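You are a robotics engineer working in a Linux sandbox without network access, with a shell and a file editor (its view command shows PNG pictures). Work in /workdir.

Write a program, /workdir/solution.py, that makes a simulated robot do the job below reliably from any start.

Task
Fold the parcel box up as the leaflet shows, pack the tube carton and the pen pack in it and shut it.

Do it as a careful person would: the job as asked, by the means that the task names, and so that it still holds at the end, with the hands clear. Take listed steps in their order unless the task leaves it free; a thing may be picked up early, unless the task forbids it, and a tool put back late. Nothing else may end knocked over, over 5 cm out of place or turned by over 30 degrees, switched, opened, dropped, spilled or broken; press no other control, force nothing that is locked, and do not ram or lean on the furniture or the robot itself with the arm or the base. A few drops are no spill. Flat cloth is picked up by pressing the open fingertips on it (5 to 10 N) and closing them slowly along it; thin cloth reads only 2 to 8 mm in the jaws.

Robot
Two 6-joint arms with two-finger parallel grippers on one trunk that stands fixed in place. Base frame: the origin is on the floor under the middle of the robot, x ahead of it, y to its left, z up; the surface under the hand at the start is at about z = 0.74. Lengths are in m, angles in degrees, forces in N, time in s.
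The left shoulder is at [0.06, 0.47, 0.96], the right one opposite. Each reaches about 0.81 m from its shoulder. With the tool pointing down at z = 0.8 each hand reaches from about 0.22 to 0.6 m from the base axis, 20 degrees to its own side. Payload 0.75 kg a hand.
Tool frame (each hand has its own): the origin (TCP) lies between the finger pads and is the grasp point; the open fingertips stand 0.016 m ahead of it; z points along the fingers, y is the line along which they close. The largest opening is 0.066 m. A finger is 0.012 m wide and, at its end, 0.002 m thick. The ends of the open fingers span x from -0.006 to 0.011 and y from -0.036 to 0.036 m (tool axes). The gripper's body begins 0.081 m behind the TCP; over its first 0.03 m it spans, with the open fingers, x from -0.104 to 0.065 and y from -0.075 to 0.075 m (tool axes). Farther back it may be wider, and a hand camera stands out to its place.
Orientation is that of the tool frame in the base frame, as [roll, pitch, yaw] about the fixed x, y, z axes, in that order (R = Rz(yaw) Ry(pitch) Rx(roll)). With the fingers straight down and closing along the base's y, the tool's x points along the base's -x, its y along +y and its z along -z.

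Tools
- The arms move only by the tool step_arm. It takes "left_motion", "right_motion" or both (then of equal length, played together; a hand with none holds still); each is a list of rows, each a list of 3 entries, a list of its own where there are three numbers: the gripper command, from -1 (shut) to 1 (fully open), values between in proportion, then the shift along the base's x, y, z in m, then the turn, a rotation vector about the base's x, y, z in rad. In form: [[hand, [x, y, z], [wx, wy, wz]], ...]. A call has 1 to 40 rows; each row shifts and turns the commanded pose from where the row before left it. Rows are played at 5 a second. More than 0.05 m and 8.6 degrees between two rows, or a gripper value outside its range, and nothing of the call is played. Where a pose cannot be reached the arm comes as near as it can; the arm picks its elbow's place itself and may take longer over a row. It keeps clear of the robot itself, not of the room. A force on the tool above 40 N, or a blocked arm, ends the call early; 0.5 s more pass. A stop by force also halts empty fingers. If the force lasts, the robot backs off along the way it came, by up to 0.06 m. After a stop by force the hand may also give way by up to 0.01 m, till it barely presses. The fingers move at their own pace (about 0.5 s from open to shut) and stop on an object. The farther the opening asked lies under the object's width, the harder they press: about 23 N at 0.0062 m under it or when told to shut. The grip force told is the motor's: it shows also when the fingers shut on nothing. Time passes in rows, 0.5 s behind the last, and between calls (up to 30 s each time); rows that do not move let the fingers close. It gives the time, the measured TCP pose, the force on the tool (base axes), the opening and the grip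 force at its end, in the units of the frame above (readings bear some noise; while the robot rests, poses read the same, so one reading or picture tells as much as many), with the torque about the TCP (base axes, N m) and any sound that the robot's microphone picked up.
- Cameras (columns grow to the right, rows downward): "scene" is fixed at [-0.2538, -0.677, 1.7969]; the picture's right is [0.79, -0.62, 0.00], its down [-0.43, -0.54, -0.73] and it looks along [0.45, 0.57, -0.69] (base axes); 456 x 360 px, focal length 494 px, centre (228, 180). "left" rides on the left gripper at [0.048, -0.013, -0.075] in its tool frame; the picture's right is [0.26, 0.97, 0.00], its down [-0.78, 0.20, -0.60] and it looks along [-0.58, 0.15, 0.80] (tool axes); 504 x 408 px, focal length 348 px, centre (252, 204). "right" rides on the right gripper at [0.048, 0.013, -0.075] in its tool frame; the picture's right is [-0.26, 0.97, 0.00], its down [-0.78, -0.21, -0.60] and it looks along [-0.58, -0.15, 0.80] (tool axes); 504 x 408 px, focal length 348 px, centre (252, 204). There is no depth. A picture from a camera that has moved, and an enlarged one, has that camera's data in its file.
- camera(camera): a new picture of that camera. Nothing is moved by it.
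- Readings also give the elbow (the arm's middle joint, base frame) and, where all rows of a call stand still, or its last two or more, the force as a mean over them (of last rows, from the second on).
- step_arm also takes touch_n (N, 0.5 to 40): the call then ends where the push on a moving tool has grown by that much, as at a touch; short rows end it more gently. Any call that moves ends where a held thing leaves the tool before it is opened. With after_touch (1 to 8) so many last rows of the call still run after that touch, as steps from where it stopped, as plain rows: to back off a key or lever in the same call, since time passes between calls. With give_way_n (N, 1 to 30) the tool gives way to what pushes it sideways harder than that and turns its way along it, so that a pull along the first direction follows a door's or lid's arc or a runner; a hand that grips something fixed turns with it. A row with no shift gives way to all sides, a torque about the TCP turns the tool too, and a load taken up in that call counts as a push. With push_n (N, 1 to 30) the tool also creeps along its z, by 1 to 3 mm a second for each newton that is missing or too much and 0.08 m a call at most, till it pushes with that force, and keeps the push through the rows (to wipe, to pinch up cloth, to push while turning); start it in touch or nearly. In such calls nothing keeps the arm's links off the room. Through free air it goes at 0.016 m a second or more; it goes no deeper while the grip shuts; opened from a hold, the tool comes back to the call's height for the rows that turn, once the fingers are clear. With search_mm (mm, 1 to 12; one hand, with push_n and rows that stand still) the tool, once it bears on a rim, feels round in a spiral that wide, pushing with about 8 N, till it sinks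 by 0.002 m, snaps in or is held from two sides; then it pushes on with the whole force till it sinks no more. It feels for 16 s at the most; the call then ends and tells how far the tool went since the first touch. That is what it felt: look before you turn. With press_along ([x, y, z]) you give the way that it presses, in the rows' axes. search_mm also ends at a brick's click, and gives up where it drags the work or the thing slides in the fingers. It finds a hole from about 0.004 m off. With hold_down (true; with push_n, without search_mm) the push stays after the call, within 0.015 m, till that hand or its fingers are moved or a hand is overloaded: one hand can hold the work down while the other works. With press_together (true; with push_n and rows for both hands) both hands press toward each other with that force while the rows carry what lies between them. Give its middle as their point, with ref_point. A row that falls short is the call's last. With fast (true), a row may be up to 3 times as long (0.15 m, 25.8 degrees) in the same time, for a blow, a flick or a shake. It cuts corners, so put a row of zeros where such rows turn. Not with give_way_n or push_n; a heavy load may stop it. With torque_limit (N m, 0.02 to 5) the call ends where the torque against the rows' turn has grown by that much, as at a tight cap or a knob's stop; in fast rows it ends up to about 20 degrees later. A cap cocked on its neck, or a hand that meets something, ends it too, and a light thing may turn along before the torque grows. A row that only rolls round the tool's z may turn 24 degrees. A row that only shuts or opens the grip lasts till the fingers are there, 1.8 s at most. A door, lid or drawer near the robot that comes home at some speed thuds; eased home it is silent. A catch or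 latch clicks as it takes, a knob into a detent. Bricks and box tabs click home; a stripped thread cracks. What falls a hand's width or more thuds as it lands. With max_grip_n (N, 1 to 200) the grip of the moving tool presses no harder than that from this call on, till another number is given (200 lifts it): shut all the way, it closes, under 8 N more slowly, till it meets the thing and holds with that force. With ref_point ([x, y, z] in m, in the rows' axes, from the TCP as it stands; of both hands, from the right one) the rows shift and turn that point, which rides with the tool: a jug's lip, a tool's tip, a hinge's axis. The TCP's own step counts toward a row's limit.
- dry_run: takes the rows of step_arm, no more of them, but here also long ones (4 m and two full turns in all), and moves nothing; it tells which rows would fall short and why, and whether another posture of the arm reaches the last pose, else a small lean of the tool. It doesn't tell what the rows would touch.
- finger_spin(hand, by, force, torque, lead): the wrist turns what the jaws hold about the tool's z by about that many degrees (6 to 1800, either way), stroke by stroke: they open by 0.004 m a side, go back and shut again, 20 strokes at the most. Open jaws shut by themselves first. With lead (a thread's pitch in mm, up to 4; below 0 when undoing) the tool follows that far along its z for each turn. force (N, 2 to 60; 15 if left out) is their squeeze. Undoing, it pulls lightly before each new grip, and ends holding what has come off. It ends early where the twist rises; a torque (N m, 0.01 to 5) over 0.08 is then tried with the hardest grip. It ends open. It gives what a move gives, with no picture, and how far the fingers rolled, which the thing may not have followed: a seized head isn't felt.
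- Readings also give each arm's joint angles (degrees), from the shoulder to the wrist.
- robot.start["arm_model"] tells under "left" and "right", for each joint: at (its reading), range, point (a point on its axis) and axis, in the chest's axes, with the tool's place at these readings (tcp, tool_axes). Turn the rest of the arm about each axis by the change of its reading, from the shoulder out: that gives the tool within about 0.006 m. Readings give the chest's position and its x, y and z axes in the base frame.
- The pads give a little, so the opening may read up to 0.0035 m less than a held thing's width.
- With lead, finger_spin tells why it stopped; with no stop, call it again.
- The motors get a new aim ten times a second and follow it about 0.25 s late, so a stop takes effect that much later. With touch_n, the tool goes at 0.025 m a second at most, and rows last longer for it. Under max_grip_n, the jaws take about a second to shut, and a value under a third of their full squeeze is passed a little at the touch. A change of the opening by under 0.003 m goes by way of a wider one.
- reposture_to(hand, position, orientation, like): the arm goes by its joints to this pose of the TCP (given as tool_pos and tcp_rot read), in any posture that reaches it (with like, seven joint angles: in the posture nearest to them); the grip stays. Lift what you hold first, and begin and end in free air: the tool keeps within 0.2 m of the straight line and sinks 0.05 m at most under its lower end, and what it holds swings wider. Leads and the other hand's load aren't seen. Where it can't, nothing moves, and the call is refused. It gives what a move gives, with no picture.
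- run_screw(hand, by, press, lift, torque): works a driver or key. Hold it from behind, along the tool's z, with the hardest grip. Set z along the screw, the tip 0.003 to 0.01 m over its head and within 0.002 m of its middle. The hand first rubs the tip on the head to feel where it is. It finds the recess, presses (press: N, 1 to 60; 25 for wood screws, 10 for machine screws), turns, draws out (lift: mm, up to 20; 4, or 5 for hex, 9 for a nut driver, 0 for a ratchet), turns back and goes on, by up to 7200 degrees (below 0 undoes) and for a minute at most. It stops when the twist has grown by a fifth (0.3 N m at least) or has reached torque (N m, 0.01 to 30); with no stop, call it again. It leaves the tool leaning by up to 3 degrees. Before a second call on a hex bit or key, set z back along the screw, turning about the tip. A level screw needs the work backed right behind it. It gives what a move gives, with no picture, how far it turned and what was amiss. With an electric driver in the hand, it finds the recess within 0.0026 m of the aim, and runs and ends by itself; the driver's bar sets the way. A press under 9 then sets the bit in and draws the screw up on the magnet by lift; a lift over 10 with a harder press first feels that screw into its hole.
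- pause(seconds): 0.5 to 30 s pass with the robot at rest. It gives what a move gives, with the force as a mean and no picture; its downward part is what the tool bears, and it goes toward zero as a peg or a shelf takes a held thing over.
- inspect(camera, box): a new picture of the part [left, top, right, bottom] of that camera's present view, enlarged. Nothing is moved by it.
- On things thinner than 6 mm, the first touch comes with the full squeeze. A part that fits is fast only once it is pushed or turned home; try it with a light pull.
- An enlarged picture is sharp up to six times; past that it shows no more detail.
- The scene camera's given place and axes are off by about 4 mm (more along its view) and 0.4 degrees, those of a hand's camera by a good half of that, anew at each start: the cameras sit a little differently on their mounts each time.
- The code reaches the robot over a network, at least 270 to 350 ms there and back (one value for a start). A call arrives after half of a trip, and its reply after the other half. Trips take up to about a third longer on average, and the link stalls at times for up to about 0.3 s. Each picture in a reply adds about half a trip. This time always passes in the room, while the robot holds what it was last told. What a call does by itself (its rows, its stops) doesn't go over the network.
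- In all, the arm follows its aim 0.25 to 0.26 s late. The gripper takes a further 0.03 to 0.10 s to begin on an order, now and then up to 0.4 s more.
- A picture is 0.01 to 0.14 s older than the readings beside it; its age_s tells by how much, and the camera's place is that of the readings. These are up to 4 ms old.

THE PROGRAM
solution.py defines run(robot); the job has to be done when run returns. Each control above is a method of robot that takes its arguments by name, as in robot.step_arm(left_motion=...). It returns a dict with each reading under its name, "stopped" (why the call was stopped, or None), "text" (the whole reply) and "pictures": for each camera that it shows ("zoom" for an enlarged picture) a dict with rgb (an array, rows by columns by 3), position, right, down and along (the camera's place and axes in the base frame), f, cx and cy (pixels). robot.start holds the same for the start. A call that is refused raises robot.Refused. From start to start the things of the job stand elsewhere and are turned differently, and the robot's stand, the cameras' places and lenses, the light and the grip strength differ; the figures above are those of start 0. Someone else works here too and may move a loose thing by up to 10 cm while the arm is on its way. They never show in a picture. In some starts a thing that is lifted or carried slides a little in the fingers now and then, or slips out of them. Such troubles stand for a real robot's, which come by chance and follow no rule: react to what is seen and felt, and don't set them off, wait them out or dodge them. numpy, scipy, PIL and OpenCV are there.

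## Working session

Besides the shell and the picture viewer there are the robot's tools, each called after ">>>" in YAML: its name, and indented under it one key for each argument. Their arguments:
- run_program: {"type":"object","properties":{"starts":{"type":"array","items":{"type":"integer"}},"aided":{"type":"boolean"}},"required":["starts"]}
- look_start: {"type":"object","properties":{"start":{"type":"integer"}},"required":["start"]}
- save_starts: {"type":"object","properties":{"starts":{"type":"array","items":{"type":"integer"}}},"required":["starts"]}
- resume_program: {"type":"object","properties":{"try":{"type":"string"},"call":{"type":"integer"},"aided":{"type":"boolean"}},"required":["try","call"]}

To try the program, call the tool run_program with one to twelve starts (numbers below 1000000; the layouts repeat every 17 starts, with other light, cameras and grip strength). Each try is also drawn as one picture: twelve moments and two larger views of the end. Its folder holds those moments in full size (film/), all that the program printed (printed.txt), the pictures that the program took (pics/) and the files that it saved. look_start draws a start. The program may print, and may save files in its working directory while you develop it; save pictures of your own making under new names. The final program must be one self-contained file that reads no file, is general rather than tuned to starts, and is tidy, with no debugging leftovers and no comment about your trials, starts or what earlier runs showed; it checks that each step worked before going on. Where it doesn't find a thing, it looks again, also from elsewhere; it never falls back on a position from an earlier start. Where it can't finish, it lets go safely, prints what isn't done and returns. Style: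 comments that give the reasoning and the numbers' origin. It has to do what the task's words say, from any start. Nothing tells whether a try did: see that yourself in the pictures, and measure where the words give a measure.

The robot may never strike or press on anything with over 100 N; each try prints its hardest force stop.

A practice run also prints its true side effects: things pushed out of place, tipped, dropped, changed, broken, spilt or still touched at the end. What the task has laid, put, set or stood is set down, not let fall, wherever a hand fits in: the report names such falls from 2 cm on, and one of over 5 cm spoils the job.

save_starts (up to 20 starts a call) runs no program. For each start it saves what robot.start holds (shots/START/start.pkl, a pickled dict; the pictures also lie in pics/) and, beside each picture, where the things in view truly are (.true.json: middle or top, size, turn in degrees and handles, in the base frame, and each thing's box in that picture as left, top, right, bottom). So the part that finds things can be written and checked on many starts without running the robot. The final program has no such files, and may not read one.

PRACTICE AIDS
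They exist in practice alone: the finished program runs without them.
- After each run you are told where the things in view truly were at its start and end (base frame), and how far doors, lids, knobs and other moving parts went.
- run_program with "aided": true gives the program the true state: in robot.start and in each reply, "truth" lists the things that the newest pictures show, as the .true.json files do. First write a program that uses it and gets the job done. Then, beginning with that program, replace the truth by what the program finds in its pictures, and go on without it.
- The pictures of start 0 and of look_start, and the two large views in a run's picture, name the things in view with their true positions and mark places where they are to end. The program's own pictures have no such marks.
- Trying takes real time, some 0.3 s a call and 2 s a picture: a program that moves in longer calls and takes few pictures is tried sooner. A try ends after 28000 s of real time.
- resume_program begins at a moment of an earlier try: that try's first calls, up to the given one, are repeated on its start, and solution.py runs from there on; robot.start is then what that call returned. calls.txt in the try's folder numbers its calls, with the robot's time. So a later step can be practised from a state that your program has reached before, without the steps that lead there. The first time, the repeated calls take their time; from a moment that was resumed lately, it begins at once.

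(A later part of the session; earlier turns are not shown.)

```bash
cd /workdir; wc -l src/*.py dev/*.py; cat mk2.sh
```

```text
  109 src/box.py
  329 src/core.py
   65 src/dev.py
  339 src/fold.py
   12 src/x1.py
   21 dev/e1.py
   27 dev/e10.py
   37 dev/e11.py
   20 dev/e12.py
   13 dev/e2.py
   23 dev/e3.py
   26 dev/e4.py
   21 dev/e5.py
   17 dev/e6.py
   22 dev/e7.py
   25 dev/e8.py
   16 dev/e9.py
   25 dev/fr.py
   26 dev/kin.py
   30 dev/kin2.py
    6 dev/lg.py
   54 dev/lib0.py
   13 dev/lib1.py
   18 dev/mont.py
   74 dev/mot.py
   67 dev/off.py
   24 dev/rect.py
    6 dev/t.py
   14 dev/top.py
   58 dev/vis.py
   14 dev/x1.py
    5 dev/z.py
 1556 total
#!/bin/bash
cd /workdir/src; cat $(for f in "$@"; do echo $f.py; done) > ../solution.py; cd ..; python3 -m py_compile solution.py
```

```bash
cd /workdir; cat src/core.py src/box.py
```

```text
import math
import re

import cv2
import numpy as np
from scipy.spatial.transform import Rotation

TABLE = 0.74
UP = np.array([0.0, 0.0, 1.0])


class Trouble(Exception):
    """A step did not work; the message says which."""


def turn(vector):
    return Rotation.from_rotvec(vector).as_matrix()


def turn_vector(matrix):
    return Rotation.from_matrix(matrix).as_rotvec()


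def unit(vector):
    return np.asarray(vector, float) / np.linalg.norm(vector)


def sin(degrees):
    return math.sin(math.radians(degrees))


def cos(degrees):
    return math.cos(math.radians(degrees))


def tool_axes(along, side):
    """The tool's orientation: fingers along `along`, camera toward `side`."""
    z = unit(along)
    x = unit(side - z * np.dot(side, z))
    return np.stack([x, np.cross(z, x), z], 1)


# ---------------------------------------------------------------------------
# The arms
# ---------------------------------------------------------------------------

# Link lengths as in robot.start["arm_model"]. The upper arm has a 60 mm dog-leg.
UPPER_ARM, DOG_LEG, FOREARM, WRIST_TO_TCP = 0.30594, math.atan2(0.06, 0.3), 0.300, 0.1997
SHOULDER = {"left": np.array([0.06, 0.47, 0.96]), "right": np.array([0.06, -0.47, 0.96])}
JOINT_RANGE = np.radians([[-173, 173], [-102, 68], [4, 176], [-173, 173], [-103, 124], [-173, 173]])
WRIST_TO_TOOL = np.array([[0, 0, 1.0], [0, 1, 0], [-1, 0, 0]])
TIP = 0.016         # the fingertips stand this far ahead of the TCP
WIDEST = 0.066
# Measured on the arms: how far each joint trails its aim through friction, and
# its stiffness in N m/rad.
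DEAD_BAND = np.radians([0.15, 0.7, 0.45, 0.2, 0.35, 0.3])
STIFFNESS = np.array([73.0, 200, 220, 60, 120, 20])


def rot_x(a):
    c, s = math.cos(a), math.sin(a)
    return np.array([[1, 0, 0], [0, c, -s], [0, s, c]])


def rot_y(a):
    c, s = math.cos(a), math.sin(a)
    return np.array([[c, 0, s], [0, 1, 0], [-s, 0, c]])


def rot_z(a):
    c, s = math.cos(a), math.sin(a)
    return np.array([[c, -s, 0], [s, c, 0], [0, 0, 1]])


def forward(name, q, jacobian=False):
    """TCP position and orientation (and the Jacobian) for six joint angles."""
    waist = rot_z(q[0])
    elbow = SHOULDER[name] + waist @ rot_y(q[1] + DOG_LEG) @ [0, 0, UPPER_ARM]
    fore = waist @ rot_y(q[1] + q[2] - math.pi / 2)
    wrist = elbow + fore[:, 0] * FOREARM
    rolled = fore @ rot_x(q[3])
    R = rolled @ rot_y(q[4]) @ rot_x(q[5]) @ WRIST_TO_TOOL
    p = wrist + R[:, 2] * WRIST_TO_TCP
    if not jacobian:
        return p, R
    axes = np.array([UP, waist[:, 1], waist[:, 1], fore[:, 0], rolled[:, 1], R[:, 2]])
    pivots = np.array([SHOULDER[name], SHOULDER[name], elbow, wrist, wrist, wrist])
    return np.vstack([np.cross(axes, p - pivots).T, axes.T])


def inverse(name, p, R):
    """Joint angles for a TCP pose, elbow up and wrist bent down; None if out of range."""
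    d = p - R[:, 2] * WRIST_TO_TCP - SHOULDER[name]
    out, reach = math.hypot(d[0], d[1]), np.linalg.norm(d)
    if not 0.15 < reach < UPPER_ARM + FOREARM - 0.002:
        return None
    upper = math.atan2(out, d[2]) - math.acos(
        (UPPER_ARM ** 2 + reach ** 2 - FOREARM ** 2) / (2 * UPPER_ARM * reach))
    waist = math.atan2(d[1], d[0])
    pitch = math.atan2(UPPER_ARM * math.cos(upper) - d[2], out - UPPER_ARM * math.sin(upper))
    M = (rot_z(waist) @ rot_y(pitch)).T @ R @ WRIST_TO_TOOL.T
    q = np.array([waist, upper - DOG_LEG, pitch + math.pi / 2 - upper + DOG_LEG,
                  math.atan2(M[1, 0], -M[2, 0]), math.acos(np.clip(M[0, 0], -1, 1)),
                  math.atan2(M[0, 1], M[0, 2])])
    return q if ((JOINT_RANGE[:, 0] < q) & (q < JOINT_RANGE[:, 1])).all() else None


class Way:
    """A waypoint; what is left out stays as it was.

    `point` is where the middle between the fingertips goes or, with `finger`
    (a direction), the inner edge of the fingertip on that side. `push` is the
    force that the hand is to exert there.
    """

    def __init__(self, point=None, R=None, opening=None, push=None, finger=None, rows=None):
        self.point, self.R, self.opening = point, R, opening
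        self.push, self.finger, self.rows = push, finger, rows


def tip_offset(R, opening, finger):
    """From the TCP to the fingertip that a Way names, in the base frame."""
    side = 0 if finger is None else np.sign(R[:, 1] @ finger)
    return R @ [0, side * max(opening, 0) / 2, TIP]


class Arm:
    """One arm: turns wanted true poses and forces into rows for step_arm.

    Three things stand between command and fingertip. The joints read a little
    wrong (`offsets`, found with the hand camera). They sag (`sag`, learned
    whenever the hand rests in free air). And they trail and give like springs
    with friction, which is added to the command beforehand; that is also how
    the hand is made to push with a given force.
    """

    def __init__(self, name, reading):
        self.name = name
        self.offsets = np.zeros(6)
        self.sag = np.zeros(6)
        self.drag = np.zeros(6)     # the way each joint last moved, -1 to 1
        self.read(reading)
        self.opening = self.width
        self.restart()

    def read(self, reading):
        name = self.name
        self.read_p = np.array(reading[name + "_tool_pos"])
        self.read_R = Rotation.from_euler("xyz", reading[name + "_tcp_rot"], degrees=True).as_matrix()
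        q = np.radians(reading[name + "_joint angles"])[[0, 1, 3, 4, 5, 6]]
        self.q = q * [-1, 1, 1, -1, 1, -1] if name == "left" else q     # the left arm reads mirrored
        self.force = np.array(reading[name + "_ft_force"])
        self.width = reading[name + "_grip_width"]
        shift, twist = self.misreading(self.q)
        self.p, self.R = self.read_p + shift, twist @ self.read_R

    def misreading(self, q):
        p, R = forward(self.name, q)
        true_p, true_R = forward(self.name, q + self.offsets)
        return true_p - p, true_R @ R.T

    def restart(self):
        """Take the present pose as aim and command, as the robot does after a stop."""
        self.sent_p, self.sent_R = self.read_p.copy(), self.read_R.copy()
        self.aim_p, self.aim_R, self.push = self.p.copy(), self.R.copy(), np.zeros(3)
        self.want_p, self.want_R, self.want_q = self.read_p.copy(), self.read_R.copy(), self.q.copy()
        self.command = (self.opening, self.sent_p, self.sent_R)
        self.sag = np.zeros(6)

    def tip(self, finger=None):
        return self.p + tip_offset(self.R, self.width, finger)

    def aimed_tip(self, finger=None):
        return self.aim_p + tip_offset(self.aim_R, self.opening, finger)

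    def row(self, p, R, opening, push):
        q = inverse(self.name, p, R)
        if q is None:
            raise Trouble(f"the {self.name} hand cannot reach {np.round(p, 3)}")
        self.aim_p, self.aim_R, self.opening, self.push = p, R, opening, push
        shift, twist = self.misreading(q)
        self.want_p, self.want_R = p - shift - self.sag[:3], turn(-self.sag[3:]) @ twist.T @ R
        want_q = inverse(self.name, self.want_p, self.want_R)
        if want_q is not None:
            self.drag = np.clip(self.drag + (want_q - self.want_q) / math.radians(0.1), -1, 1)
            self.want_q = want_q
        J = forward(self.name, q, jacobian=True)
        lead = J @ (DEAD_BAND * self.drag + J[:3].T @ push / STIFFNESS)
        # The gripper makes steps under 3 mm by way of a wider opening, so they are saved up.
        grip = opening if abs(opening - self.command[0]) > 0.0032 or opening == 0 else self.command[0]
        self.command = (grip, self.want_p + lead[:3], turn(lead[3:]) @ self.want_R)
        return self.command

    def send(self, command):
        """The row of step_arm that takes the robot's commanded pose on to `command`."""
        grip, p, R = command
        row = [float(np.clip(2 * grip / WIDEST - 1, -1, 1)),
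               (p - self.sent_p).tolist(), turn_vector(R @ self.sent_R.T).tolist()]
        self.sent_p, self.sent_R = p, R
        return row

    def rows(self, ways, step):
        """Commands through the waypoints, `step` metres, 6 degrees and 4 N a row at most."""
        rows = []
        for way in ways:
            R0, opening0, push0 = self.aim_R, self.opening, self.push
            point0 = self.aimed_tip(way.finger)
            point = point0 if way.point is None else np.asarray(way.point, float)
            twist = np.zeros(3) if way.R is None else turn_vector(way.R @ R0.T)
            opening = opening0 if way.opening is None else way.opening
            push = push0 if way.push is None else np.asarray(way.push, float)
            count = way.rows or math.ceil(max(1, np.linalg.norm(point - point0) / step,
                                              np.linalg.norm(twist) / math.radians(6),
                                              np.linalg.norm(push - push0) / 4))
            for part in np.arange(1, count + 1) / count:
                R, now = turn(twist * part) @ R0, opening0 + (opening - opening0) * part
                p = point0 + (point - point0) * part - tip_offset(R, now, way.finger)
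                rows.append(self.row(p, R, now, push0 + (push - push0) * part))
        return rows

    def swing(self, way):
        """Waypoints to `way` along a straight line in joint space, which keeps the wrist in range."""
        opening = self.opening if way.opening is None else way.opening
        goal = way.point - tip_offset(way.R, opening, way.finger)
        q0, q1 = inverse(self.name, self.aim_p, self.aim_R), inverse(self.name, goal, way.R)
        if q0 is None or q1 is None:
            raise Trouble(f"the {self.name} hand cannot reach {np.round(goal, 3)}")
        count = math.ceil(max(1, np.abs(q1 - q0).max() / 0.1))
        ways = []
        for part in np.arange(1, count + 1) / count:
            p, R = forward(self.name, q0 + (q1 - q0) * part)
            p[2] = max(p[2], min(self.aim_p[2], goal[2]))
            ways.append(Way(p + R[:, 2] * TIP, R, opening))
        return ways

    def learn_sag(self):
        # Only most of the error is taken up: joints that reverse overshoot a little.
        sag = np.r_[self.read_p - self.want_p, turn_vector(self.read_R @ self.want_R.T)]
        self.sag += 0.75 * (sag - self.sag)


class Rig:
    """Both arms."""

    def __init__(self, robot):
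        self.robot = robot
        self.arms = {name: Arm(name, robot.start) for name in SHOULDER}
        self.reply = robot.start

    def move(self, plans, step=0.03):
        """Play {arm: waypoints} together. Raises Trouble if the robot stops the call."""
        saved = {arm: dict(vars(arm)) for arm in plans}
        try:
            rows = {arm: arm.rows([ways] if isinstance(ways, Way) else ways, step)
                    for arm, ways in plans.items()}
        except Trouble:
            for arm in plans:
                vars(arm).update(saved[arm])
            raise
        count, done = max(map(len, rows.values())), 0
        while done < count:
            part = range(done, min(done + 40, count))
            self.reply = self.robot.step_arm(**{
                arm.name + "_motion": [arm.send(own[min(i, len(own) - 1)]) for i in part]
                for arm, own in rows.items()})
            done = part.stop
            for arm in self.arms.values():
                arm.read(self.reply)
            short = [line for line in self.reply["text"].splitlines() if "out of reach" in line]
            why = self.reply["stopped"] or (short[0] if short else "")
            if "held thing left" in why:
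                # Card that slides out from between two pushing fingers counts as
                # lost. Both hands then rest where they are: go on from there.
                row = re.search(r"row (\d+)", why)
                done = part.start + int(row[1]) if row else done
                count = max(count, done + 2)
                for arm in self.arms.values():
                    arm.sent_p, arm.sent_R = arm.read_p, arm.read_R
                    rows.setdefault(arm, [arm.command])
            elif why:
                for arm in self.arms.values():
                    arm.restart()
                raise Trouble(why)

    def settle(self, *arms, within=0.0012):
        """In free air: learn the sag and close in on the aim."""
        for _ in range(3):
            for arm in arms:
                if np.linalg.norm(arm.force) > 12:
                    raise Trouble(f"the {arm.name} hand met something on its way")
                arm.learn_sag()
            off = [arm for arm in arms
                   if np.linalg.norm(arm.tip() - arm.aimed_tip()) > within
                   or np.linalg.norm(turn_vector(arm.R @ arm.aim_R.T)) > 0.025]
            if not off:
                return
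            self.move({arm: Way(rows=2) for arm in off})
            arms = off

    def travel(self, plans, height, within=0.0012):
        """Take {arm: waypoint} up to `height` above the table, across and down to the waypoint."""
        moves = {}
        for arm, way in plans.items():
            saved = dict(vars(arm))
            start = arm.aimed_tip()
            ways = [Way(push=np.zeros(3))] if arm.push.any() else []
            if start[2] < TABLE + height:
                ways.append(Way(np.r_[start[:2], TABLE + height]))
            try:
                arm.rows(ways, 0.03)
                above = np.r_[way.point[:2], max(way.point[2], TABLE + height)]
                ways += arm.swing(Way(above, way.R, way.opening, finger=way.finger))
            finally:
                vars(arm).update(saved)
            moves[arm] = ways + [Way(way.point, finger=way.finger)]
        self.move(moves)
        self.settle(*plans, within=within)

    def pause(self, seconds):
        self.reply = self.robot.pause(seconds=seconds)
        for arm in self.arms.values():
            arm.read(self.reply)

    def picture(self, camera, box=None):
        reply = (self.robot.camera(camera=camera) if box is None
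                 else self.robot.inspect(camera=camera, box=[int(round(x)) for x in box]))
        return next(iter(reply["pictures"].values()))


# ---------------------------------------------------------------------------
# The box
# ---------------------------------------------------------------------------

# The blank as measured in the cameras' pictures, in mm, in its own frame: the
# origin is on the table under the middle of the base, v points to the front
# wall and u to the side wall that is farther from the robot. Each panel has its
# parent, a point on its crease, the way it sticks out, and its outline.
CARD = 2.6


def _both(half):
    return half + [(-u, v) for u, v in reversed(half)]


PANELS = {
    "base": (None, None, None, _both([(91.3, 81.3), (91.3, -81.3)])),
    "front": ("base", (0, 81.3), (0, 1), _both([(92.8, 126.6), (92.8, 87), (91.3, 81.3)])),
    "top": ("front", (0, 126.6), (0, 1), _both([(88.5, 133.3), (88.7, 126.6)])),
    "inner": ("top", (0, 133.3), (0, 1), _both([(32, 176), (34, 179), (66, 179), (68, 176),
                                                (85.7, 176), (88.5, 133.3)])),
    "back": ("base", (0, -81.3), (0, -1), _both([(91.2, -81.3), (91.2, -127.5)])),
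    "lid": ("back", (0, -127.5), (0, -1), _both([(86.8, -127.5), (86.8, -279.5)])),
    "flap": ("lid", (0, -279.5), (0, -1), _both([(81.8, -279.5), (70.3, -316)])),
}
SIDE_NAME = {1: "far", -1: "near"}
for _s, _name in SIDE_NAME.items():
    for _part, _parent, _crease, _out, _outline in (
            ("side", "base", (91.3, 0), (1, 0), [(91.3, 78.5), (136.2, 78.5), (136.2, -79), (91.3, -79)]),
            ("front ear", _name + " side", (0, 78.5), (0, 1),
             [(94.5, 136.3), (124.3, 136.3), (134.5, 116.6), (134.5, 78.5), (94.5, 78.5)]),
            ("back ear", _name + " side", (0, -79), (0, -1),
             [(94.4, -79), (134.3, -79), (134.3, -111), (124.3, -130.7), (94.4, -130.7)]),
            ("wing", "lid", (86.8, 0), (1, 0),
             [(86.8, -133.5), (93.5, -135), (101.5, -140.5), (109, -148), (116.5, -159.5),
              (123.5, -173.7), (123.5, -258.7), (86.8, -272.6)])):
        PANELS[f"{_name} {_part}"] = (_parent, (_s * _crease[0], _crease[1]), (_s * _out[0], _out[1]),
                                      [(_s * u, v) for u, v in _outline][::_s])


class Box:
    """Where the blank lies and how far each crease is folded, in degrees."""

    def __init__(self, x, y, heading):
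        self.place = np.array([x, y, heading], float)   # heading: direction of v, in rad
        self.angle = {name: 0.0 for name in PANELS}

    def copy(self):
        other = Box(*self.place)
        other.angle = dict(self.angle)
        return other

    @property
    def flip(self):
        """1 if the front wall points to the robot's left, else -1; the work is then mirrored."""
        return 1 if math.sin(self.place[2]) > 0 else -1

    @property
    def axes(self):
        c, s = math.cos(self.place[2]), math.sin(self.place[2])
        return np.array([[s * self.flip, c, 0], [-c * self.flip, s, 0], [0, 0, 1]])

    def at(self, u, v, z):
        return np.r_[self.place[:2], TABLE] + self.axes @ [u, v, z] / 1000

    def along(self, u, v, z):
        return self.axes @ np.array([u, v, z], float)

    def local(self, point):
        return (point - np.r_[self.place[:2], TABLE]) @ self.axes * 1000

    def hand(self, lean_u, lean_v, camera):
        """Fingers down, the hand leaning toward +u and +v by so many degrees, its camera toward (u, v)."""
        up = self.along(math.tan(math.radians(lean_u)), math.tan(math.radians(lean_v)), 1)
        return tool_axes(-up, self.along(*camera, 0))

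    def frame(self, name):
        """(R, t): a point X of the flat blank is now at R X + t, in the box's frame."""
        parent, crease, out, _ = PANELS[name]
        if parent is None:
            return np.eye(3), np.zeros(3)
        R0, t0 = self.frame(parent)
        pivot = np.array([*crease, CARD / 2])
        a = math.radians(self.angle[name])
        R = rot_x(a * out[1]) if out[1] else rot_y(-a * out[0])
        return R0 @ R, R0 @ (pivot - R @ pivot) + t0

    def on(self, name, u, v, z=CARD / 2):
        """Where a point of the flat blank is now, in the base frame."""
        R, t = self.frame(name)
        return self.at(*(R @ [u, v, z] + t))

    def arc(self, name, angle, radius, along, gap=0.0):
        """A point `gap` mm off a panel's outer face, were the panel folded to `angle`.

        It lies `radius` from the crease, and at the flat blank's u or v = `along` on it.
        """
        parent, crease, out, _ = PANELS[name]
        R, t = self.frame(parent)
        pivot = np.array([along, crease[1], CARD / 2] if out[1] else [crease[0], along, CARD / 2])
        point = pivot + radius * (np.array([*out, 0]) * cos(angle) + UP * sin(angle))
        return self.at(*(R @ point + t)) - self.normal(name, angle) * (CARD / 2 + gap) / 1000

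    def normal(self, name, angle):
        """The way to push a panel that stands at `angle` to fold it farther."""
        parent, _, out, _ = PANELS[name]
        return self.axes @ self.frame(parent)[0] @ (UP * cos(angle) - np.array([*out, 0]) * sin(angle))
```

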